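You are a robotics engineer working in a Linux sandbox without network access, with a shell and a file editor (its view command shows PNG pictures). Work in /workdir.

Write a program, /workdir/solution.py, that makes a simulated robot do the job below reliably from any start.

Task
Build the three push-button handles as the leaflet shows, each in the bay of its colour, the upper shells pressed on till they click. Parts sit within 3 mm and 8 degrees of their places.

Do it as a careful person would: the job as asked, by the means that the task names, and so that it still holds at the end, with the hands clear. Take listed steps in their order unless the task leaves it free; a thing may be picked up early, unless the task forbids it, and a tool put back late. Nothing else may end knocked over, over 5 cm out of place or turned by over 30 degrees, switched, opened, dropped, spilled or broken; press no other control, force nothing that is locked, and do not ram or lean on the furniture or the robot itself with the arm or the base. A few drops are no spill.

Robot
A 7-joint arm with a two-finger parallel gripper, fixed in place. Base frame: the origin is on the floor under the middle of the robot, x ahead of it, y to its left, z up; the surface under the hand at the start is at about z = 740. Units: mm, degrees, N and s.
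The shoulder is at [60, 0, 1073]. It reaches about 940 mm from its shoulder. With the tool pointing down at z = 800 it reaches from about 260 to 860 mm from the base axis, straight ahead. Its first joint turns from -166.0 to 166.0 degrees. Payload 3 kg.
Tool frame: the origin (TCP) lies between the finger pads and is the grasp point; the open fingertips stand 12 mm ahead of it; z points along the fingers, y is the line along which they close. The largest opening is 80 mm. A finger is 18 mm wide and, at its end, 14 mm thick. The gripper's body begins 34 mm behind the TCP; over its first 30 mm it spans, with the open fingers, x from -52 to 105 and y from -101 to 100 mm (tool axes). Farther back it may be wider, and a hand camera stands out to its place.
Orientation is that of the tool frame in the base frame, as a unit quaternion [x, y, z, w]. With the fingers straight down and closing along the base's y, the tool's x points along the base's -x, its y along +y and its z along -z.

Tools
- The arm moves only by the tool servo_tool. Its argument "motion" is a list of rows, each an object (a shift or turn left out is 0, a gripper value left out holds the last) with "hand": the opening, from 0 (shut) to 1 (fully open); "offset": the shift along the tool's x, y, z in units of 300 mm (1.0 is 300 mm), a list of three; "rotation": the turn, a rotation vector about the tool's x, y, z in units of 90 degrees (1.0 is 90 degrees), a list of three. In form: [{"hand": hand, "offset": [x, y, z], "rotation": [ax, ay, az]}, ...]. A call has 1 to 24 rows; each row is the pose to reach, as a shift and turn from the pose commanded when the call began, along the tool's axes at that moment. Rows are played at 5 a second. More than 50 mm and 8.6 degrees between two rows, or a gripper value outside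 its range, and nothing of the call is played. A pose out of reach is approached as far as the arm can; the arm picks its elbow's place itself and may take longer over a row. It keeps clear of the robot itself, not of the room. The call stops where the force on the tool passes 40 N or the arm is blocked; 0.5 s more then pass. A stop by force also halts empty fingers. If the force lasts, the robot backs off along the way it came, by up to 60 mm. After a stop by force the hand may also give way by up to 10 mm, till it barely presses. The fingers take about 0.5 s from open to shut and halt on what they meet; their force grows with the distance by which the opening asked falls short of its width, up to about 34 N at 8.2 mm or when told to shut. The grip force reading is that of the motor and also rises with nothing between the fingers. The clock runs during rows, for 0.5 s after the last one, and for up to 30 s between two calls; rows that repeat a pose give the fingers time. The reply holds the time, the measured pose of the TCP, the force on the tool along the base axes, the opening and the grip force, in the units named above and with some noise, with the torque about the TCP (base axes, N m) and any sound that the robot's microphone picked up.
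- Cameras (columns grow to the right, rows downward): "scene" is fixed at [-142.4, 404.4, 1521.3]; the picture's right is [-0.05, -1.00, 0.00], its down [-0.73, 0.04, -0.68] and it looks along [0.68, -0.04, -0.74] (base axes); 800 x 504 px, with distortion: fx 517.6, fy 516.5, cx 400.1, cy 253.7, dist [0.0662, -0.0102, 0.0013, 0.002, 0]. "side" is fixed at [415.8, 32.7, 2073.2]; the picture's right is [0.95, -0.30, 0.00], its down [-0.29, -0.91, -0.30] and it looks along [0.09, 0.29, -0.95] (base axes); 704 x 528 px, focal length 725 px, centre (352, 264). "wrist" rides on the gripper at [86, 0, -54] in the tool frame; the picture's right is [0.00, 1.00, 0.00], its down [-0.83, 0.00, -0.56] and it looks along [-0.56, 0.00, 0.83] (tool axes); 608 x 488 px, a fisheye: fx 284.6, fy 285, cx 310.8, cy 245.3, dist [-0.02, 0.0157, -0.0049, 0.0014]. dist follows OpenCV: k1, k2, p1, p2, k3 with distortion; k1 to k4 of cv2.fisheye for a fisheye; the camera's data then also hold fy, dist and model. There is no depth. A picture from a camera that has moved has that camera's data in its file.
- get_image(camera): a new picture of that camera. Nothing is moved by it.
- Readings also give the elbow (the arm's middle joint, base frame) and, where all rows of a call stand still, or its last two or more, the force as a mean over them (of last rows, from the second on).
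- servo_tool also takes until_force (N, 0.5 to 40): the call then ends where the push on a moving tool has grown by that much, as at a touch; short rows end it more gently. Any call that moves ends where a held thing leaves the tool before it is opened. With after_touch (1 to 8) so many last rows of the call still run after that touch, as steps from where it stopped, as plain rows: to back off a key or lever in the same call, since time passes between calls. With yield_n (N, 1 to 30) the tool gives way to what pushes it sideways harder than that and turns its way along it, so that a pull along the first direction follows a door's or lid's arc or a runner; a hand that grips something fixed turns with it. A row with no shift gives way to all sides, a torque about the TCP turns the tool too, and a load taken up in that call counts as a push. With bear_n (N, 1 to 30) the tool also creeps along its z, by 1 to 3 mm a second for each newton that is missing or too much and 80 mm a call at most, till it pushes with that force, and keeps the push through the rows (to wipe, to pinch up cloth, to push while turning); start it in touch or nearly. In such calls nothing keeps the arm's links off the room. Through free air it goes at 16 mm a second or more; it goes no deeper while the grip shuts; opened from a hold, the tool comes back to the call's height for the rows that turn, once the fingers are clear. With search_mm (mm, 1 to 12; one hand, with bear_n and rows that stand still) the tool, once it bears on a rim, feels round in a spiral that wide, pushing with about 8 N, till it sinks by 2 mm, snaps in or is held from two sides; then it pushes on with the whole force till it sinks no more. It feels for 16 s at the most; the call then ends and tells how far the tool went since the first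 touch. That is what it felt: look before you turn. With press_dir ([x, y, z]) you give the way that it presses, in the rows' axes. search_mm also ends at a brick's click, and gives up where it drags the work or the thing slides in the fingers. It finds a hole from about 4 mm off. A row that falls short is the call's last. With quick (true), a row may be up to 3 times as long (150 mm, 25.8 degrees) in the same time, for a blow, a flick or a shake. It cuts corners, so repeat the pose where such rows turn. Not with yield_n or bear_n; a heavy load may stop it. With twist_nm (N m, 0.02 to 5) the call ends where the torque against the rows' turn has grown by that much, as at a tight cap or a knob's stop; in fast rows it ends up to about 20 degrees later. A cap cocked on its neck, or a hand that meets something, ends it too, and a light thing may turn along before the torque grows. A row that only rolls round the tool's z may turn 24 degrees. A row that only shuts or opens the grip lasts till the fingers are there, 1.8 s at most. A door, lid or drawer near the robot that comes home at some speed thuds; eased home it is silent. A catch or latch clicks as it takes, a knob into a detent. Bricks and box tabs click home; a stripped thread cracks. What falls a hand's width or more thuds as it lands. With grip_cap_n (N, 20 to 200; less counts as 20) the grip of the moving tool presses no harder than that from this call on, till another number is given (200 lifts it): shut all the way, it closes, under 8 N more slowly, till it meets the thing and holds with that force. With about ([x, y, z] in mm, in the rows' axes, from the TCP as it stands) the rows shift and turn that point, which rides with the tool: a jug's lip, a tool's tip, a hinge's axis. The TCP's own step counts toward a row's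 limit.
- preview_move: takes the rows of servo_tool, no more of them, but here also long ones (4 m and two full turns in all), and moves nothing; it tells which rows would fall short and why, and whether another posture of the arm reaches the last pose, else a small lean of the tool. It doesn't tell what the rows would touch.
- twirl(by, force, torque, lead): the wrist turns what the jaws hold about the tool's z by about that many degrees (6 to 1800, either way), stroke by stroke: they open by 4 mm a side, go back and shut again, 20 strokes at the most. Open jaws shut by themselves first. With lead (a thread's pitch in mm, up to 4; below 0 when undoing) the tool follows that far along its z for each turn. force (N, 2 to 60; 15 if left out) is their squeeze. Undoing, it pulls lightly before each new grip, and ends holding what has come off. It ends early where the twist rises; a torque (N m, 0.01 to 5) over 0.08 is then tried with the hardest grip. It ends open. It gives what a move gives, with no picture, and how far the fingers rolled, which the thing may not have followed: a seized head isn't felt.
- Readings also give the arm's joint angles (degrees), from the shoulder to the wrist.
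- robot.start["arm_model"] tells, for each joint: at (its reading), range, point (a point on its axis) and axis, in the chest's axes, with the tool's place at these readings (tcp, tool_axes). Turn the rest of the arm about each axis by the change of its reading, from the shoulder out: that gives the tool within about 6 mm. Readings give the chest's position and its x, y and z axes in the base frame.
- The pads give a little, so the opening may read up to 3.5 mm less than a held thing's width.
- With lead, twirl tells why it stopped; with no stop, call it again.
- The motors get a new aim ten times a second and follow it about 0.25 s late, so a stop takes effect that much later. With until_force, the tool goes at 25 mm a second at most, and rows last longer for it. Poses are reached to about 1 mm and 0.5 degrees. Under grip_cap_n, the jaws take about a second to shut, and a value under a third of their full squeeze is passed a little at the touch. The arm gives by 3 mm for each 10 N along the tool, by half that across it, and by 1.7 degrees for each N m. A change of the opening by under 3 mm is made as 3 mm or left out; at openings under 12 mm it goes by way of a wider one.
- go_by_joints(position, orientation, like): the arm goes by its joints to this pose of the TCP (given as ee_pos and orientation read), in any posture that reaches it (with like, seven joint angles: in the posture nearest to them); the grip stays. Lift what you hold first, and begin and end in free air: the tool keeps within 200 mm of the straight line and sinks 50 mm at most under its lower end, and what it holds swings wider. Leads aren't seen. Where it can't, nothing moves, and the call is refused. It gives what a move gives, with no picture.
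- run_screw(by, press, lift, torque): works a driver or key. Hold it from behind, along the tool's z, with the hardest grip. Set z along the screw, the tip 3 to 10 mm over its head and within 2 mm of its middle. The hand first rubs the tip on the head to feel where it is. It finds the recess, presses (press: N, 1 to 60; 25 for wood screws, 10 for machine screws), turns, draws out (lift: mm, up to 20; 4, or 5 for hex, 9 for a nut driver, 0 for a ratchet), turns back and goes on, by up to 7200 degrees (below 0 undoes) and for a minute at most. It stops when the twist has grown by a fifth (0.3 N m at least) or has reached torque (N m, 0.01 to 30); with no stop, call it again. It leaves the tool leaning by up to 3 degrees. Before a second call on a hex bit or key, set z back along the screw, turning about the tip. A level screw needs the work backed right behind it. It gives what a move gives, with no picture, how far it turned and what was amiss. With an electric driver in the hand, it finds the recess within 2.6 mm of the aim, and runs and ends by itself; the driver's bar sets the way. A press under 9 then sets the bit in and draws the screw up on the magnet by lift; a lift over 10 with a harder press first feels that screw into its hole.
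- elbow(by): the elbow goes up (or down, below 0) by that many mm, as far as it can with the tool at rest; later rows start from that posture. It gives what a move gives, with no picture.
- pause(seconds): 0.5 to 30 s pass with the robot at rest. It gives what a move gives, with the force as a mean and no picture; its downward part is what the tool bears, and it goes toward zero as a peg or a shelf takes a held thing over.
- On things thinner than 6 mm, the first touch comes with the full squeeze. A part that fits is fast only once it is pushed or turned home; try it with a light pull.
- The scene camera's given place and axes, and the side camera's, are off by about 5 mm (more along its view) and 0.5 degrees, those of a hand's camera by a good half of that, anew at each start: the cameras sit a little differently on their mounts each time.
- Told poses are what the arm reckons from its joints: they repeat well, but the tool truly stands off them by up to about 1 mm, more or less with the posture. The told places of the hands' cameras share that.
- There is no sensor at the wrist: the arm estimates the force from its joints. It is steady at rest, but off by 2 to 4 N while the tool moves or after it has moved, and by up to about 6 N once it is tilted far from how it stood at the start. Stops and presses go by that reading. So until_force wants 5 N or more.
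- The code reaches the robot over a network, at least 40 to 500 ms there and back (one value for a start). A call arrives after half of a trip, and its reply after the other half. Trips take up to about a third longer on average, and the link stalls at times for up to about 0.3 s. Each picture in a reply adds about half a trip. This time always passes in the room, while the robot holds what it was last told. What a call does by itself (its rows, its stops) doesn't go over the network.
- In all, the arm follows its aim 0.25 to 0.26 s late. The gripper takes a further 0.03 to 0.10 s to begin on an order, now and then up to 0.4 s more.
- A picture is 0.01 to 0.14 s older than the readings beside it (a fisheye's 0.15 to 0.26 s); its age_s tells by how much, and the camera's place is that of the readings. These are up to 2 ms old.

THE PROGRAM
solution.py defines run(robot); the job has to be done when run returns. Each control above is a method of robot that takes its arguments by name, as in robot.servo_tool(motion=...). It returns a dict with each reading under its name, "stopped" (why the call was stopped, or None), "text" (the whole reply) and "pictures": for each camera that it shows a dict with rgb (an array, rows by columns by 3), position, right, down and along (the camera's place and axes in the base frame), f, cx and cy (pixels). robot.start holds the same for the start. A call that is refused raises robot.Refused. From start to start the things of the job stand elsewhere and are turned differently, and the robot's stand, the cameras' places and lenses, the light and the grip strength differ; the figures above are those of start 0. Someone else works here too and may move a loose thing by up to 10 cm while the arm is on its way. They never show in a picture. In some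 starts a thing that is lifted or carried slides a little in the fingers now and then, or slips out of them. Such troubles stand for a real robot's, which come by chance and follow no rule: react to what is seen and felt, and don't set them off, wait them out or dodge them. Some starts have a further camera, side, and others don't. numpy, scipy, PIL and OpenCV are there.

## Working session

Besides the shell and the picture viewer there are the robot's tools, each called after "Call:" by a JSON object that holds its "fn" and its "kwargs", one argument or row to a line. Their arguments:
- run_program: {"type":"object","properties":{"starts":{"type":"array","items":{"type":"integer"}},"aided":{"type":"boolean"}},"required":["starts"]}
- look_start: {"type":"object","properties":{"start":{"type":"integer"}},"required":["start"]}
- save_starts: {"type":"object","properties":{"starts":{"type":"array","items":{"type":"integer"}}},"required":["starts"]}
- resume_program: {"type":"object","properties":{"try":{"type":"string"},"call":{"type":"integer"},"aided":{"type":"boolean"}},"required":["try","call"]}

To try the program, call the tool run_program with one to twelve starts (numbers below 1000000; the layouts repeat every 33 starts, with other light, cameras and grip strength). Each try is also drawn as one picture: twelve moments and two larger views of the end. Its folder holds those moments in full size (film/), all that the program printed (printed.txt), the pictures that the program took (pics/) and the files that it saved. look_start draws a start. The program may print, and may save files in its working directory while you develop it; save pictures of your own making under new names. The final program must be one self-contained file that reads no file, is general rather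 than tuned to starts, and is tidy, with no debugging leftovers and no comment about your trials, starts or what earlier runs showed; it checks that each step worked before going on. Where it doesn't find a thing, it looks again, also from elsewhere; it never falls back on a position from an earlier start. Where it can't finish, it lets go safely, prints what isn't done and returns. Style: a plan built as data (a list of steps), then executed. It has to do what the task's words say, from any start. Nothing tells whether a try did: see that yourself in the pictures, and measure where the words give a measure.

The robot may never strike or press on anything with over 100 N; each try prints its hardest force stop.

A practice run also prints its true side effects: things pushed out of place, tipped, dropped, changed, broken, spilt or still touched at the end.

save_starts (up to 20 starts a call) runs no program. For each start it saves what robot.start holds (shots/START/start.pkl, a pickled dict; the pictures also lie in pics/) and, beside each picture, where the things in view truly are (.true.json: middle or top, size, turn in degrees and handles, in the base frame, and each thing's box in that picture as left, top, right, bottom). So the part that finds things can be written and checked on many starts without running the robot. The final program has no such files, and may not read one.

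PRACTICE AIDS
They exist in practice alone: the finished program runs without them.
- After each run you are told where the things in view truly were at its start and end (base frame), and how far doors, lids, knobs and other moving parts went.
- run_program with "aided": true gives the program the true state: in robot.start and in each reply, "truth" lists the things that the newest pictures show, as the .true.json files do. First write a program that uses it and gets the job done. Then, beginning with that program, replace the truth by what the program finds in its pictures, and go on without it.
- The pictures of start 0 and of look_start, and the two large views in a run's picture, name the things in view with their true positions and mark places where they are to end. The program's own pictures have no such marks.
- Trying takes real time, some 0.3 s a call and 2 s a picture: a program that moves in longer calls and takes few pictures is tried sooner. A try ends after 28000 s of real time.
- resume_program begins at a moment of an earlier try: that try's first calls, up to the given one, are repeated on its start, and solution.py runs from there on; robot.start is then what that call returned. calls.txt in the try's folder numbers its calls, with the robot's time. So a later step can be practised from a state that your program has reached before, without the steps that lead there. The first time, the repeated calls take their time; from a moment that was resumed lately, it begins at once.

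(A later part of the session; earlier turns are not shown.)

```bash
cd /workdir; cat src/i_arm.py src/k_grip.py
```

```text
# ---------------------------------------------------------------- moving


class Stuck(Exception):
    """A step could not be done this time."""


class NoWay(Stuck):
    """The hand has no free way to a pose."""


class Arm:
    """Moves of the tool, all given as poses in the base frame."""

    def __init__(self, robot):
        self.robot = robot
        self.kinematics = Kinematics(robot.start)
        self.reading, self.aim = robot.start, tool_pose(robot.start)
        self.tool_from_camera = inv(View(robot.start["pictures"]["wrist"]).told) @ self.aim
        self.mount, self.cast, self.clicks = None, (0, 0), 0

    @property
    def at(self):
        return tool_pose(self.reading)

    @property
    def gap(self):
        return min(self.reading["finger_gap"], 80.0)

    def note(self, reading, aim):
        """Take in the reply to a move toward a pose; tells whether the move ran to its end."""
        self.reading = reading
        self.clicks += any(sound in str(reading.get("heard")) for sound in ("snap", "click"))
        self.aim = self.at if reading["stopped"] or apart(aim, self.at)[0] > 15 else aim
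        return not reading["stopped"]

    def line(self, goal, step=30.0, gap=None, **options):
        """Go straight to a pose; tells whether the move ran to its end."""
        while True:
            change = inv(self.aim) @ goal
            offset, rotation = change[:3, 3], np.degrees(rotvec(change))
            n = max(1, math.ceil(np.linalg.norm(offset) / step), math.ceil(np.linalg.norm(rotation) / 6))
            shares = np.arange(1, min(n, 24) + 1) / n
            rows = [{"offset": (offset * k / 300).tolist(), "rotation": (rotation * k / 90).tolist()} for k in shares]
            if gap is not None:
                rows[0]["hand"] = gap / 80
            aim = self.aim @ twist(np.r_[offset, np.radians(rotation)] * shares[-1])
            ended = self.note(self.robot.servo_tool(motion=rows, **options), aim)
            if n <= 24 or not ended or self.aim is not aim:
                return ended

    def set_gap(self, *gaps):
        """Move the fingers through these openings in turn."""
        self.note(self.robot.servo_tool(motion=[{"hand": min(1.0, gap / 80)} for gap in gaps]), self.aim)

    def rise(self, height):
        return self.line(shift(0, 0, height) @ self.aim, 12)

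    def bear(self, move, force):
        """Bear down with a force for a moment, and keep it up through a level move."""
        offset, down = move @ self.aim[:3, :3], (-self.aim[2, :3]).tolist()
        rows = [{"offset": (offset * share / 300).tolist()} for share in np.linspace(-0.3, 1, 24).clip(0)]
        self.reading = self.robot.servo_tool(motion=rows, bear_n=force, press_dir=down)
        self.aim = self.at

    def feel_round(self, width):
        """Bear down lightly and feel round in a spiral till the held part sinks."""
        down = -self.aim[2, :3]
        self.note(self.robot.servo_tool(motion=[{}, {}], bear_n=8, search_mm=width, press_dir=down.tolist()), self.aim)
        self.aim = self.at

    def picture(self):
        self.note(self.robot.pause(seconds=0.5), self.aim)
        return View(self.robot.get_image(camera="wrist")["pictures"]["wrist"], self)

    def links_clear(self, relief, postures, margin):
        """Whether the wrist and the forearm keep off everything in each posture."""
        points, axes, _ = self.kinematics.chain(postures)
        balls = [(points[:, 4] - back * axes[:, 4] + aside * axes[:, 5])[:, None] + radius * BALL
                 for back, aside, radius in FOREARM]
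        return relief.above(np.concatenate(balls, 1), 12).min(1) >= margin

    def reaches(self, relief, tools):
        """Which tool poses the arm can take with its links clear."""
        if not len(tools):
            return np.zeros(0, bool)
        postures, fine = self.kinematics.solve(tools)
        return fine & self.links_clear(relief, postures, 14)

    def way_is_free(self, relief, postures, points):
        """Whether a move by the joints through these postures keeps clear, or no less so than its ends are."""
        legs = [np.linspace(a, b, 8 + int(np.abs(b - a).max() * 25)) for a, b in zip(postures, postures[1:])]
        tools = [self.kinematics.chain(leg)[2] for leg in legs]
        for way in (T[:, :3, 3] for T in tools):
            strays = np.linalg.norm(way - np.linspace(way[0], way[-1], len(way)), axis=1).max()
            if strays > 185 or way[:, 2].min() < way[[0, -1], 2].min() - 42:
                return False
        moved = spread(np.concatenate(tools), points)
        for radius, height in ((4, 4), (12, 12)):
            slack = relief.above(moved, radius).min(1)
            if slack.min() < height <= slack[[0, -1]].min():
                return False
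        return relief.above(moved, 1).min() > 1 and self.links_clear(relief, np.vstack(legs), 4).all()

    def route(self, relief, goal, rise, detour):
        """The stops on a way to a pose, with their postures; None if one is out of reach.

        rise: how far the hand goes straight up first and straight down last, where it can;
        detour: go by way of the room over the middle of the bench, with the hand upright.
        """
        ends = np.array([self.at, goal])
        raised = shift(0, 0, rise) @ ends
        stops = list(np.where(self.kinematics.solve(raised)[1][:, None, None], raised, ends))
        if detour:
            middle = apply(relief.frame, (-130, 0, 130 + rise))
            stops[1:1] = [pose(np.r_[0.35 * T[:2, 3] + 0.65 * middle[:2], middle[2]], align(T[:3, 2], -Z)[:3, :3] @ T[:3, :3])
                          for T in ends]
        postures, fine = self.kinematics.solve(stops)
        if apart(stops[0], self.at)[0] < 1:
            postures[0] = np.radians(self.reading["joint angles"])
        return (stops, postures) if fine[1:].all() else None

    def travel(self, relief, goal, load=None):
        """Go to a pose through free air, over everything between; load: points of what the fingers hold."""
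        points = np.vstack([finger_points(self.gap)[::3], BODY_SKIN] + ([] if load is None else [load]))
        for detour, rise in ((False, 0), (False, 25), (False, 60), (True, 0), (False, 120), (True, 25), (True, 70)):
            route = self.route(relief, goal, rise, detour)
            if route and self.way_is_free(relief, route[1], points):
                try:
                    return self.follow(*route, goal)
                except self.robot.Refused:
                    pass
        raise NoWay("no free way for the hand")

    def follow(self, stops, postures, goal):
        if apart(stops[0], self.at)[0] > 1 and not self.line(stops[0]):
            raise Stuck("the hand met something on its way up")
        for stop, posture in zip(stops[1:], postures[1:]):
            reading = self.robot.go_by_joints(position=stop[:3, 3].tolist(), like=np.degrees(posture).tolist(),
                                              orientation=Rotation.from_matrix(stop[:3, :3]).as_quat().tolist())
            if not self.note(reading, stop):
                raise Stuck("the hand met something on its way")
        if apart(stops[-1], goal)[0] > 1 and not self.line(goal):
            raise Stuck("the hand met something on its way down")

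# ---------------------------------------------------------------- ways to hold a part

FACES = {  # the closing axis, the box between two faces, and the area of them that makes a firm hold
    "lower": [(Y, box((-28, 28), (-17, 17), (7.5, 15)), 135)],
    "upper": [(Y, box((-28, 28), (-17, 17), (0, 7.5)), 125)],
    "socket": [(Y, box((-10, 18), (-6, 6), (-6, 6)), 105), (X, box((-18, 18), (-6, 6), (-6, 6)), 130),
               (Y, box((-14, -11), (-9, 9), (-9, 9)), 105)],
    "catch": [(Y, box((-8, 8), (-8, 8), (0, 19)), 105), (Z, box((-8, 8), (-8, 8), (0, 19)), 105),
              (X, box((-8, 8), (-8, 8), (12, 19)), 125), (X, box((-13.4, 8), (-2.8, 2.8), (0, 11.7)), 80)],
    "button": [(Y, box((-2, 2), (-7, 7), (10.5, 18.5)), 28), (Y, box((-2, 2), (-9.5, 9.5), (8, 10.5)), 28)]}
SLANTS = list(itertools.product((0, -12, 12, -24, 24), (0, -15, 15, -28, 28, -40, 40, -52, 52, -63, 63)))
FINGER_TIP = box((-9, 9), (0, 14), (TIP,))


class Pinches:
    """The tool poses, in a part's frame, at which the pads hold it.

    With each go the width held, its worth, and the greatest slant from which the part still squares up between the pads.
    """

    def __init__(self, kind):
        found = []
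        for axis, slab, enough in FACES[kind.name]:
            low, high = slab.min(0), slab.max(0)
            middle, width = (low + high) / 2, (high - low) @ axis
            slant = math.degrees(math.atan2(((high - low) * (1 - axis)).max(), width))
            patch = box(*[[m] if k else np.arange(a + 0.25, b, 0.5) for a, b, m, k in zip(low, high, middle, axis)])
            wider = kind.skin[np.abs((kind.skin - middle) @ axis) > width / 2 + 0.6] if not kind.is_shell else patch[:0]
            for sign, pitch in itertools.product((1,) if kind.is_round else (1, -1), range(0, 360, 10)):
                T = pose(middle) @ align(Y, axis) @ turn(Z, 90 - 90 * sign) @ turn(Y, pitch)
                face, ledge, body = (apply(inv(T), p) for p in (patch, wider, kind.shape.corners))
                xs = np.arange(-24, 25, 6) if kind.is_shell else np.arange(-12, 13, 3)
                zs = np.arange(math.floor(face[:, 2].min()) - TIP + 3, face[:, 2].max() - TIP + 8)
                across, along = self.under(face, xs, zs, 0)
                area = across @ along.T / 4
                x, z = ((across * face[:, k]) @ along.T / (4 * area + 1e-9) for k in (0, 2))
                off = np.abs(x - apply(inv(T), kind.shape.middle)[0]) + np.abs(x - xs[:, None]) + np.abs(z - zs - 5) / 2
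                worth = np.minimum(area / enough, 1) - 0.008 * off
                across, along = self.under(ledge, xs, zs, 1.8 if kind.is_round else 1.0)
                fine = (worth > 0.2) & (across @ along.T == 0) & (body[:, 2].min() - zs > -30)
                found += [(T @ shift(xs[i], 0, zs[j]), width, worth[i, j], slant) for i, j in np.argwhere(fine)]
        self.poses, self.widths, self.worth, self.slants = map(np.array, zip(*found))

    @staticmethod
    def under(points, xs, zs, margin):
        """Which points lie within the pad's width and within its length, for each shift of the tool."""
        x, z = points[:, 0] - xs[:, None], points[:, 2] - zs[:, None]
        return 1.0 * (np.abs(x) < 9 + margin), 1.0 * ((z < TIP + margin) & (z > -6.5 - margin))


PINCHES = {name: Pinches(kind) for name, kind in KINDS.items()}


def alike(kind, T):
    """The poses to plan with for a part at T: every spin of a button, a socket with its top face counted as its top."""
    if kind.is_round:
        T = T @ turn(Z, heading(T[2, :3]) if abs(T[2, 2]) < 0.999 else 0)
        return np.array([T @ turn(Z, spin) for spin in range(0, 360, 15)])
    rolls = [T @ turn(X, roll) for roll in range(0, 360 if kind.name == "socket" else 1, 90)]
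    return max(rolls, key=lambda rolled: rolled[2, 2])[None]


def breadth(kind, holds):
    """The opening that just lets the whole part through, for tool poses in its frame."""
    y = kind.shape.corners @ holds[:, :3, 1].T - np.einsum("ni,ni->n", holds[:, :3, 3], holds[:, :3, 1])
    return 2 * np.abs(y).max(0, initial=0)


def way_out(tools):
    """The most upward direction in which the open fingers slide off a part."""
    y = tools[..., :3, 1]
    return unit(Z - y * y[..., 2:])


def fingers_above(relief, tools, gaps, points, radius):
    """How high both fingers stand over everything, for each tool pose with its own opening."""
    out = (tools[:, :3, 1] * gaps[:, None] / 2)[:, None]
    return np.minimum(relief.above(spread(tools, points) + out, radius).min(1),
                      relief.above(spread(tools, points * (1, -1, 1)) - out, radius).min(1))


def room(arm, relief, tools, shut, opened):
    """From 0 to 1, how much room the arm and the hand have at each pose; -inf where they have none."""
    shut, opened = np.broadcast_to(shut, len(tools)), np.broadcast_to(opened, len(tools))
    live = np.flatnonzero((lean(tools) < 85) & (np.abs(tools[:, 2, 1]) < 0.65) & (opened <= 80))
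    spare = arm.kinematics.spare_reach(tools)
    live = live[spare[live] > 0]
    live = live[fingers_above(relief, tools[live], opened[live], FINGER_TIP, 1) > 0.6]
    fine = np.where(spare[live, None] < 30, 8, 1)
    keys = np.round(fine * np.c_[tools[live, :3, 1:3].reshape(-1, 6) * 20, tools[live, :3, 3] / 20])
    _, first, group = np.unique(keys, axis=0, return_index=True, return_inverse=True)
    live = live[arm.reaches(relief, tools[live[first]])[group.ravel()]]
    scores = np.full(len(tools), -np.inf)
    for batch in np.array_split(live, len(live) // 500 + 1):
        batch = batch[relief.clears(tools[batch], BODY_SKIN, 4, 3)]
        T, gaps = tools[batch], opened[batch]
        low = np.minimum(*(fingers_above(relief, T, g, FINGER_SKIN, 1) for g in (shut[batch], gaps)))
        higher = T.copy()
        higher[:, :3, 3] += 12 * way_out(T)
        low = np.minimum(low, fingers_above(relief, higher, gaps, FINGER_SKIN, 1))
        score = 0.3 * ramp(low, 0.6, 1.8) + 0.2 * relief.clears(T, BODY_SKIN, 12, 8)
        score += sum(0.25 * (fingers_above(relief, T, gaps, FINGER_SKIN, radius) > 0.6) for radius in (2, 4))
        scores[batch] = np.where(low > 0.6, score, -np.inf)
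    return scores - 0.012 * lean(tools) - 0.03 * np.maximum(lean(tools) - 35, 0) - 0.5 * ramp(spare, 10, 0)


def seatings(arm, relief, kind, seat, holds, widths):
    """For each way of holding a part, the best of the like poses of its seat and how well the hand fits there."""
    seats = alike(kind, seat)[::2 if kind.is_round else 1]
    tools = (seats[:, None] @ holds).reshape(-1, 4, 4)
    widths, opened = (np.tile(w, len(seats)) for w in (widths, breadth(kind, holds) + 4))
    scores = (room(arm, relief, tools, widths, opened) - 0.1 * np.abs(tools[:, :3, 0] @ seat[:3, 1])).reshape(len(seats), -1)
    return seats[scores.argmax(0)], scores.max(0)


def layings(kind, holds):
    """For each way of holding a part, the tool's best pose over a bare top for letting it go, and its merit.

    The more upright the part comes to lie, the better.
    """
    rests = np.concatenate([rest @ alike(kind, np.eye(4)) for rest in kind.rests])[:, 2, :3]
    overturned = np.arccos(np.clip(rests[:, 2], -1, 1)) / (np.pi / 2)
    settles = {"lower": 70, "upper": 70, "socket": 45, "catch": 28, "button": 24}[kind.name]
    best, tools = np.full(len(holds), -np.inf), np.tile(np.eye(4), (len(holds), 1, 1))
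    for pitch in range(-80, 81, 5):
        tool = turn(Y, pitch) @ DOWN
        ups = holds[:, :3, :3] @ tool[2, :3]
        height = np.einsum("ni,ni->n", holds[:, :3, 3], ups) - (kind.shape.corners @ ups.T).min(0)
        angles = np.degrees(np.arccos(np.clip(ups @ rests.T, -1, 1)))
        hand = min(apply(tool, FINGER_TIP)[:, 2].min() - 0.9, apply(tool, BODY_SKIN)[:, 2].min() - 4)
        fall = np.maximum(-hand - height, 0)
        merit = (-6 * overturned - angles / 20 - 8 * (angles > settles)).max(1) - 0.01 * abs(pitch) - 0.6 * fall
        better = merit > best
        best[better], tools[better] = merit[better], tool
        tools[better, 2, 3] = (height + fall)[better]
    return tools, best


class Grasp:
    """A tool pose for taking a part, with the opening before and the width after; direct: it can go to its seat so."""

    def __init__(self, tool, hold, opening, width, direct, firm):
        self.tool, self.hold, self.opening, self.width, self.direct, self.firm = tool, hold, opening, width, direct, firm


def candidates(arm, relief, part, slants, least, stride):
    """The grasps of a part that there is room for, as arrays: tool poses, numbers of the pinches, openings, scores.

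    slants: turns of the hand away from a square hold, sideways and about the vertical, which the part follows as the
    fingers close; least, stride: try only each so-manieth of the pinches that are worth this much.
    """
    kind, pinches, found = part.kind, PINCHES[part.kind.name], []
    some, poses = np.flatnonzero(pinches.worth > least)[::stride], alike(kind, part.pose)
    square, some = (poses[:, None] @ pinches.poses[some]).reshape(-1, 4, 4), np.tile(some, len(poses))
    pivots = spread(square, 7 * Z[None])[:, 0]
    for roll, yaw in slants:
        tools = turn(Z, yaw) @ square @ turn(X, roll)
        tools[:, :3, 3] = pivots - 7 * tools[:, :3, 2]
        askew = pinches.slants[some] < math.hypot(roll, yaw)
        worth = pinches.worth[some] - math.hypot(roll, yaw) / 40 - askew
        keep = (lean(tools) < 85) & (arm.kinematics.spare_reach(tools) > 0) & (~askew | (stride == 1))
        found.append((tools[keep], some[keep], worth[keep], breadth(kind, inv(part.pose) @ tools[keep]) + 4))
    tools, holds, worth, wide = map(np.concatenate, zip(*found))
    widths = pinches.widths[holds]
    opening = np.maximum(wide, widths + 10)
    score = room(arm, relief, tools, widths, opening)
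    if score.max(initial=0) < 0.5:
        tight = room(arm, relief, tools, widths, wide) - 0.3
        opening, score = np.where(tight > score, wide, opening), np.maximum(score, tight)
    score += 3 * worth + 0.15 * np.einsum("nij,ij->n", tools[:, :3, :3], arm.at[:3, :3])
    for tried in part.tried:
        turned = 3 - np.abs(np.einsum("nij,ij->nj", tools[:, :3, :3], tried[:3, :3])).sum(1)
        score -= np.exp(-turned / 0.15 - np.sum((tools[:, :3, 3] - tried[:3, 3]) ** 2, 1) / 6 ** 2)
    usable = np.isfinite(score)
    return tools[usable], holds[usable], opening[usable], score[usable]


def choose_grasp(arm, relief, part, seat):
    """The best way to take a part for its seat or, failing that, for laying it down elsewhere; None if there is none."""
    kind, pinches, found = part.kind, PINCHES[part.kind.name], []
    for slants, least, stride in ((SLANTS[:1], 0.2, 1), (SLANTS[1:], 0.45, 5), (SLANTS[1:], 0.2, 1)):
        firm = len(slants) == 1
        if found and (stride == 1 or lean(found[0][1].tool) < 25):
            break
        tools, holds, opening, score = candidates(arm, relief, part, slants, least, stride)
        some, which = np.unique(holds, return_inverse=True)
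        for direct in (True, False)[0 if firm and seat is not None else 1:] if len(some) else ():
            if direct:
                after = seatings(arm, relief, kind, seat, pinches.poses[some], pinches.widths[some])[1]
                after[pinches.worth[some] < 0.42] = -np.inf
            else:
                after = layings(kind, pinches.poses[some])[1]
            total = score + after[which]
            k = total.argmax()
            grasp = Grasp(tools[k], pinches.poses[holds[k]], opening[k], pinches.widths[holds[k]], direct, firm)
            if direct and np.isfinite(total[k]):
                return grasp
            found += [] if direct else [(total[k], grasp)]
    return max(found, key=lambda option: option[0])[1] if found else None


def choose_drag(arm, relief, part):
    """A tool pose on top of a part, and a shift that brings the part to where it has more room; None if there is none."""
    body, middle = apply(part.pose, part.kind.skin), part.middle
    moves = np.array([apply(turn(Z, angle), far * X) for far in (30, 50, 75) for angle in range(0, 360, 20)])
    ways = body + np.linspace(0, 1, 16)[:, None, None, None] * moves[:, None]
    slides = relief.above(ways).min((0, 2)) > min(relief.above(body).min(), 0) - 1.5
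    sole = ways[-1] * (1, 1, 0) + (body[:, 2].min() + 3) * Z
    reach = np.linalg.norm((middle + moves - arm.kinematics.shoulder)[:, :2], axis=1)
    merit = (relief.above(sole, 20) > 0).mean(1) - np.linalg.norm(moves, axis=1) / 400 - ramp(reach, 780, 880)
    top = np.r_[middle[:2], body[np.linalg.norm((body - middle)[:, :2], axis=1) < 10, 2].max()]
    tools = np.array([pose(top) @ turn(Z, yaw) @ turn(Y, pitch) @ DOWN @ shift(-9 * np.sign(pitch), 0, -TIP)
                      for yaw in range(0, 360, 30) for pitch in (0, -15, 15, -30, 30)])
    score = room(arm, relief, tools, 0, 0) + 0.1 * np.einsum("nij,ij->n", tools[:, :3, :3], arm.at[:3, :3])
    for move in moves[slides][np.argsort(-merit[slides])[:8]]:
        total = score + sum(room(arm, relief, pose(share * move) @ tools, 0, 0) for share in (0.5, 1))
        if np.isfinite(total.max()):
            return tools[total.argmax()], move
    return None
```

```bash
cd /workdir; cat src/m_job.py
```

```text
# ---------------------------------------------------------------- handling the parts

LIFT = 36.0


class Builder:
    """Takes the parts and puts them into their bays."""

    def __init__(self, robot):
        self.arm = Arm(robot)
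        self.scout = Scout(self.arm)
        self.part = self.hold = self.width = None
        self.clicked = set()

    def over(self, grasp):
        """The pose in free air from which the hand sets out for a grasp."""
        relief, points = self.scout.relief(), finger_points(grasp.opening)
        for height in (26, 34, 44, 56):
            tool = pose(height * way_out(grasp.tool)) @ grasp.tool
            if relief.clears(tool[None], points, 6, 8)[0]:
                break
        return tool

    def aim(self, part, seat):
        """Look at a part from close by until a grasp is settled on, and end above it; None if there is no grasp."""
        arm, scout = self.arm, self.scout
        grasp = choose_grasp(arm, scout.relief(part), part, seat)
        eyes, near = ([apply(self.over(grasp), CAMERA)], grasp.tool) if grasp else ([], None)
        views = [scout.look_at(part.middle, eyes, near)]
        for _ in range(3):
            if grasp:
                arm.set_gap(grasp.opening)
            view = scout.look(scout.relief(), [self.over(grasp)]) if grasp else None
            views.append(view or scout.look_at(part.middle, [view.eye for view in views]))
            scout.confirm(part, views[-3:])
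            grasp = choose_grasp(arm, scout.relief(part), part, seat)
            if grasp is None or (view and np.all(np.less(apart(self.over(grasp), arm.at), (20, 22)))):
                return grasp
        arm.set_gap(grasp.opening)
        arm.travel(scout.relief(), self.over(grasp))
        return grasp

    def take(self, part, grasp):
        """Close the fingers on a part and lift it."""
        arm, start = self.arm, self.over(grasp)
        part.tried.append(grasp.tool)
        arm.line(start, gap=grasp.opening)
        if arm.line(pose(12 * way_out(grasp.tool)) @ grasp.tool, 6, until_force=8):
            arm.line(grasp.tool, 3, until_force=8)
        if apart(arm.at, grasp.tool)[0] > 2.5:
            arm.line(start, 12)
            raise Stuck("the fingers met something beside the part")
        arm.set_gap(grasp.width + 3, grasp.width - 2, 0, 0)
        widths = (grasp.width, grasp.width + 1.5) if grasp.firm else (PINCHES[part.kind.name].widths.min(), grasp.opening)
        if not widths[0] - 5 < arm.gap < widths[1]:
            arm.set_gap(grasp.opening, grasp.opening)
            arm.line(start, 12)
            raise Stuck("the fingers did not close on the part as planned")
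        off = apply(inv(grasp.tool), arm.at[:3, 3])
        self.part, self.hold, self.width = part, grasp.hold @ shift(off[0], 0, off[2]), min(arm.gap, grasp.width)
        self.scout.parts.remove(part)
        arm.rise(LIFT)
        self.check_grip()

    @property
    def holding(self):
        return self.part is not None and self.arm.gap > self.width - 5.5

    def check_grip(self):
        """If the part has left the fingers, look for it and raise Stuck."""
        if self.part and not self.holding:
            part, point = self.let_go(), np.r_[self.arm.at[:2, 3], TABLE_LEVEL + 10]
            self.arm.rise(30)
            self.arm.set_gap(40)
            self.scout.lose(part, point)
            raise Stuck("the part slipped out of the fingers")

    def let_go(self):
        """Note that the fingers no longer hold their part."""
        part, self.part = self.part, None
        part.pose = self.arm.at @ inv(self.hold)
        self.scout.parts.append(part)
        return part

    def carry(self, goal):
        load = apply(inv(self.hold), self.part.kind.skin[::3])
        try:
            self.arm.travel(self.scout.relief(), goal, np.vstack([load, load - 6 * goal[2, :3]]))
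        finally:
            self.check_grip()

    def see_hold(self, view):
        """Correct from a picture how the part sits between the pads, where it may have slid; tells if it could."""
        shape, views, down = self.part.kind.shape, [view.within(view.tool)], -view.tool[2, :3]
        fits = []
        for slide in (0, 2.5, 5, 7.5, 10):
            T = adjust(views, shape, pose(slide * down) @ inv(self.hold), (5, 4, 3, 2, 2),
                       (0.7, 0.7, 1.0 if slide else 0.6), (0.5, 1.5, 0.5), slack=0.01)[0]
            fits.append((agreement(views, shape, T) - 0.06 * (slide > 0), T))
        seen, T = max(fits, key=lambda fit: fit[0])
        if seen > 0.35:
            self.hold = inv(T)
        return seen > 0.35

    def release(self, opening):
        self.arm.set_gap(self.width + 3, opening, opening)
        part = self.let_go()
        self.arm.rise(LIFT)
        return part

    def lay_down(self):
        """Lay the held part on a free place in easy reach, as nearly upright as the hand can turn it."""
        arm, scout, kind = self.arm, self.scout, self.part.kind
        relief, tool = scout.relief(), layings(kind, self.hold[None])[0][0]
        tool = pose(-apply(tool @ inv(self.hold), kind.shape.middle) * (1, 1, 0)) @ tool
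        spots = grid(np.arange(-320, 131, 15), np.arange(-285, 286, 15), -PLATE).reshape(-1, 3)
        free = np.minimum(relief.free_radius(spots) - kind.shape.radius, 55)
        spots = apply(scout.jig, spots)
        reach = np.linalg.norm((spots - arm.kinematics.shoulder)[:, :2], axis=1)
        merit = free / 10 - np.linalg.norm(spots - arm.at[:3, 3], axis=1) / 150 - np.maximum(np.abs(reach - 530) - 70, 0) / 25
        best = np.argsort(-merit)[:40:2]
        tools = np.array([pose(spots[k]) @ turn(Z, yaw) @ tool for k in best for yaw in range(0, 360, 30)])
        opening = min(breadth(kind, self.hold[None])[0] + 12, 80)
        score = room(arm, relief, shift(0, 0, 1) @ tools, self.width, opening) + np.repeat(merit[best], 12)
        score += 0.1 * np.einsum("nij,ij->n", tools[:, :3, :3], arm.at[:3, :3])
        for goal in tools[[k for k in np.argsort(-score)[:60:5] if np.isfinite(score[k])]]:
            try:
                self.carry(shift(0, 0, LIFT) @ goal)
                break
            except NoWay:
                pass
        else:
            raise Stuck("no free place to lay a part down")
        if arm.line(shift(0, 0, 12) @ goal, 6, until_force=8):
            arm.line(shift(0, 0, -1) @ goal, 2, until_force=6)
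        self.check_grip()
        part = self.release(opening)
        levelled = nearest_rest(kind, part.pose)[2]
        part.pose = shift(0, 0, spots[0, 2] - apply(levelled, kind.shape.corners)[:, 2].min()) @ levelled

    def sink(self, goal, stages):
        """Lower the hand to a goal, feeling for the way where the part meets a rim; tells whether it got there.

        stages: shifts from the goal, each with the height down to which it is kept.
        """
        arm, near = self.arm, 2.3 if self.part.kind.name in ("socket", "upper") else 4.0

        def height():
            return arm.at[2, 3] - goal[2, 3]

        for aside, level in stages:
            for attempt in range(4):
                if height() < max(level + 1, near) or not self.holding:
                    break
                if attempt == 3:
                    return False
                aim = pose(aside) @ goal
                arm.line(shift(0, 0, height() + 0.3) @ aim, 2, until_force=6)
                arm.line(shift(0, 0, level) @ aim, 2, until_force=6)
                if height() >= max(level + 1, near) and self.holding:
                    arm.feel_round(3 if attempt < 2 else 4.5)
        return True

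    def insert(self, bay):
        """Bring the held part over its bay, lower it into its seat, let go and check that it sits."""
        arm, scout, kind = self.arm, self.scout, self.part.kind
        relief = scout.relief()
        seat = seatings(arm, relief, kind, scout.seat(kind, bay), self.hold[None], np.array([self.width]))[0][0]
        depth = -relief.above(apply(seat, kind.skin), 2).min()
        stages = scout.lead_in(kind, bay) + [(np.zeros(3), -1.5)]
        arrived = False
        for _ in range(2):
            self.carry(shift(0, 0, depth + 14) @ seat @ self.hold)
            view = arm.picture()
            self.check_grip()
            if not self.see_hold(view):
                break
            goal = scout.register(view, [(kind.shape, view.tool @ inv(self.hold))]) @ seat @ self.hold
            arm.line(pose(stages[0][0] + (depth + 3) * Z) @ goal, 6, until_force=8)
            arrived = self.sink(goal, stages)
            if arrived:
                break
            arm.rise(depth + 10 - (arm.at - goal)[2, 3])
        if not arrived:
            self.lay_down()
            scout.inspect(bay)
            raise Stuck("the part would not go in")
        part = self.release(breadth(kind, self.hold[None])[0] + 5)
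        part.bay, part.pose = bay, seat
        scout.inspect(bay, [arm.picture()])

    def move_off(self, part):
        """Take a part and lay it on a free place."""
        grasp = self.aim(part, None)
        if grasp is None:
            return self.make_room(part)
        self.take(part, grasp)
        self.lay_down()

    def drag(self, part, tool, move):
        """Bear on a part with the shut fingers and draw it along."""
        arm = self.arm
        arm.travel(self.scout.relief(), shift(0, 0, 22) @ tool)
        arm.set_gap(0, 0)
        if arm.line(shift(0, 0, 6) @ tool, 6, until_force=7):
            arm.line(shift(0, 0, -8) @ tool, 2, until_force=6)
        start = arm.at
        arm.bear(move, 7)
        part.pose = pose((arm.at - start)[:3, 3] * (0.8, 0.8, 0)) @ part.pose
        arm.rise(LIFT)
        self.scout.confirm(part, self.scout.look_round(part.middle), 22)

    def make_room(self, part):
        """Move off a loose part that keeps the fingers from this one, or else drag this one into the open."""
        arm, scout = self.arm, self.scout
        others = [other for other in scout.parts if other is not part and not other.bay and np.linalg.norm(
            other.middle - part.middle) < other.kind.shape.radius + part.kind.shape.radius + 45]
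        others.sort(key=lambda other: np.linalg.norm(other.middle - part.middle))
        if others and choose_grasp(arm, scout.relief(part, *others), part, None):
            others.sort(key=lambda other: choose_grasp(arm, scout.relief(part, other), part, None) is None)
            for other in others:
                grasp = choose_grasp(arm, scout.relief(other), other, None) and self.aim(other, None)
                if grasp:
                    self.take(other, grasp)
                    return self.lay_down()
        way = choose_drag(arm, scout.relief(part), part)
        if way is None:
            raise Stuck("there is no way to take the part")
        self.drag(part, *way)

    def in_the_way(self, bays, but=None):
        """The topmost loose part that lies in these bays or in the fingers' room beside them; None if none does."""
        back = inv(self.scout.jig)
        parts = [part for part in self.scout.parts if not part.bay and part is not but and any(
            (np.abs(apply(back @ part.pose, part.kind.skin)[:, :2] - (0, BAY_Y[bay])) < (48, 44)).all(1).any()
            for bay in bays)]
        return max(parts, key=lambda part: part.middle[2], default=None)

    def recover(self):
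        """Get the hand into free air and empty."""
        for _ in range(3):
            try:
                if self.arm.at[2, 3] < TABLE_LEVEL + 90:
                    self.arm.rise(30)
                self.check_grip()
                if self.part:
                    self.lay_down()
                return
            except Stuck as why:
                print(f"while getting the hand free: {why}")
        if self.part:
            self.arm.line(shift(0, 0, TABLE_LEVEL - self.arm.at[2, 3]) @ self.arm.aim, 5, until_force=6)
            self.release(min(self.width + 12, 80))

    # ------------------------------------------------------------ the steps of the plan

    def find_jig(self):
        self.scout.find_jig()

    def find_parts(self):
        self.scout.survey()

    def feel_height(self):
        self.scout.feel_height()

    def clear_jig(self):
        for _ in range(12):
            if not self.in_the_way(COLOURS):
                return
            self.move_off(self.in_the_way(COLOURS))
        raise Stuck("parts still lie on the jig")

    def fit(self, name, bay):
        """Put a part of this kind into a bay, after any part before it that is not in its seat."""
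        scout, kind = self.scout, KINDS[name]
        for earlier in list(KINDS)[:list(KINDS).index(name)][-1:]:
            self.fit(earlier, bay)
        for _ in range(8):
            if scout.seated(kind, bay):
                return
            loose = [part for part in scout.parts if part.kind is kind and not part.bay and part.colour in (None, bay)]
            if not loose:
                scout.survey()
                raise Stuck("the part is not to be seen")
            part = min(loose, key=lambda part: np.linalg.norm(part.middle - self.arm.at[:3, 3]))
            if self.in_the_way([bay], part):
                self.move_off(self.in_the_way([bay], part))
                continue
            grasp = self.aim(part, scout.seat(kind, bay))
            if grasp is None:
                self.make_room(part)
                continue
            self.take(part, grasp)
            if grasp.direct:
                self.insert(bay)
            else:
                self.lay_down()
        if not scout.seated(kind, bay):
            raise Stuck("the part could not be brought to lie so that it can be put in")

    def check(self, bay):
        """See that all that goes inside a handle sits right before it is shut."""
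        self.fit("button", bay)
        self.scout.inspect(bay)

    def press(self, bay):
        """Put a handle's upper shell on and press it with the shut fingers, beside the button, till it clicks."""
        arm, scout, kind = self.arm, self.scout, KINDS["upper"]
        clicks = arm.clicks
        self.fit("upper", bay)
        for x, force in ((-7, 27), (-7, 34), (-22, 32)):
            relief, top = scout.relief(), scout.seat(kind, bay) @ shift(x, 0, 15 + TIP)
            tools = np.array([top @ turn(Z, yaw) @ DOWN for yaw in (0, 180)])
            nearness = np.einsum("nij,ij->n", tools[:, :3, :3], arm.at[:3, :3])
            tool = tools[np.where(arm.reaches(relief, tools), nearness, -9).argmax()]
            arm.travel(relief, shift(0, 0, 18) @ tool)
            arm.set_gap(0, 0)
            arm.line(shift(0, 0, 8) @ tool, 4, until_force=7)
            low = not arm.reading["stopped"] and arm.line(shift(0, 0, 4) @ tool, 2, until_force=7)
            if low:
                arm.line(shift(0, 0, -20) @ tool, 1.1, until_force=force)
            arm.line(shift(0, 0, 30) @ tool, 12)
            if arm.clicks > clicks:
                self.clicked.add(bay)
                return
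        upper = scout.seated(kind, bay)
        upper.bay = None
        self.move_off(upper)
        scout.inspect(bay)
        raise Stuck("the shell would not click home")

    def look_over(self):
        """See that each handle that has clicked is whole and in its bay."""
        for bay in sorted(self.clicked):
            upper = self.scout.seated(KINDS["upper"], bay)
            if not self.scout.proves_seated(upper, self.scout.look_round(upper.middle)):
                print(f"the {bay} handle has clicked but does not look right")

    def park(self):
        self.arm.rise(90)
        self.arm.set_gap(80)


# ---------------------------------------------------------------- the plan

TRIES = 6
PLAN = [("find the jig", Builder.find_jig, ()),
        ("find the parts", Builder.find_parts, ()),
        ("feel the height of the jig", Builder.feel_height, ()),
        ("clear the jig", Builder.clear_jig, ())]
PLAN += [(f"fit the {name} in the {bay} bay", Builder.fit, (name, bay))
         for name in ("lower", "socket", "catch", "button") for bay in COLOURS]
PLAN += [(f"check the {bay} bay", Builder.check, (bay,)) for bay in COLOURS]
PLAN += [(f"put on and press the {bay} upper shell", Builder.press, (bay,)) for bay in COLOURS]
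PLAN += [("look the handles over", Builder.look_over, ()),
         ("take the hand away", Builder.park, ())]


def run(robot):
    builder = Builder(robot)
    for name, action, arguments in PLAN:
        for attempt in range(TRIES):
            try:
                if attempt in (2, 4) and builder.scout.parts:
                    builder.find_parts()
                action(builder, *arguments)
                break
            except (Stuck, robot.Refused) as why:
                print(f"{name}: {why}")
                builder.recover()
        else:
            print(f"gave up: {name}")
            if builder.arm.mount is None:
                break
    for bay in COLOURS:
        print(f"the {bay} handle is {'done' if bay in builder.clicked else 'NOT done'}")
```

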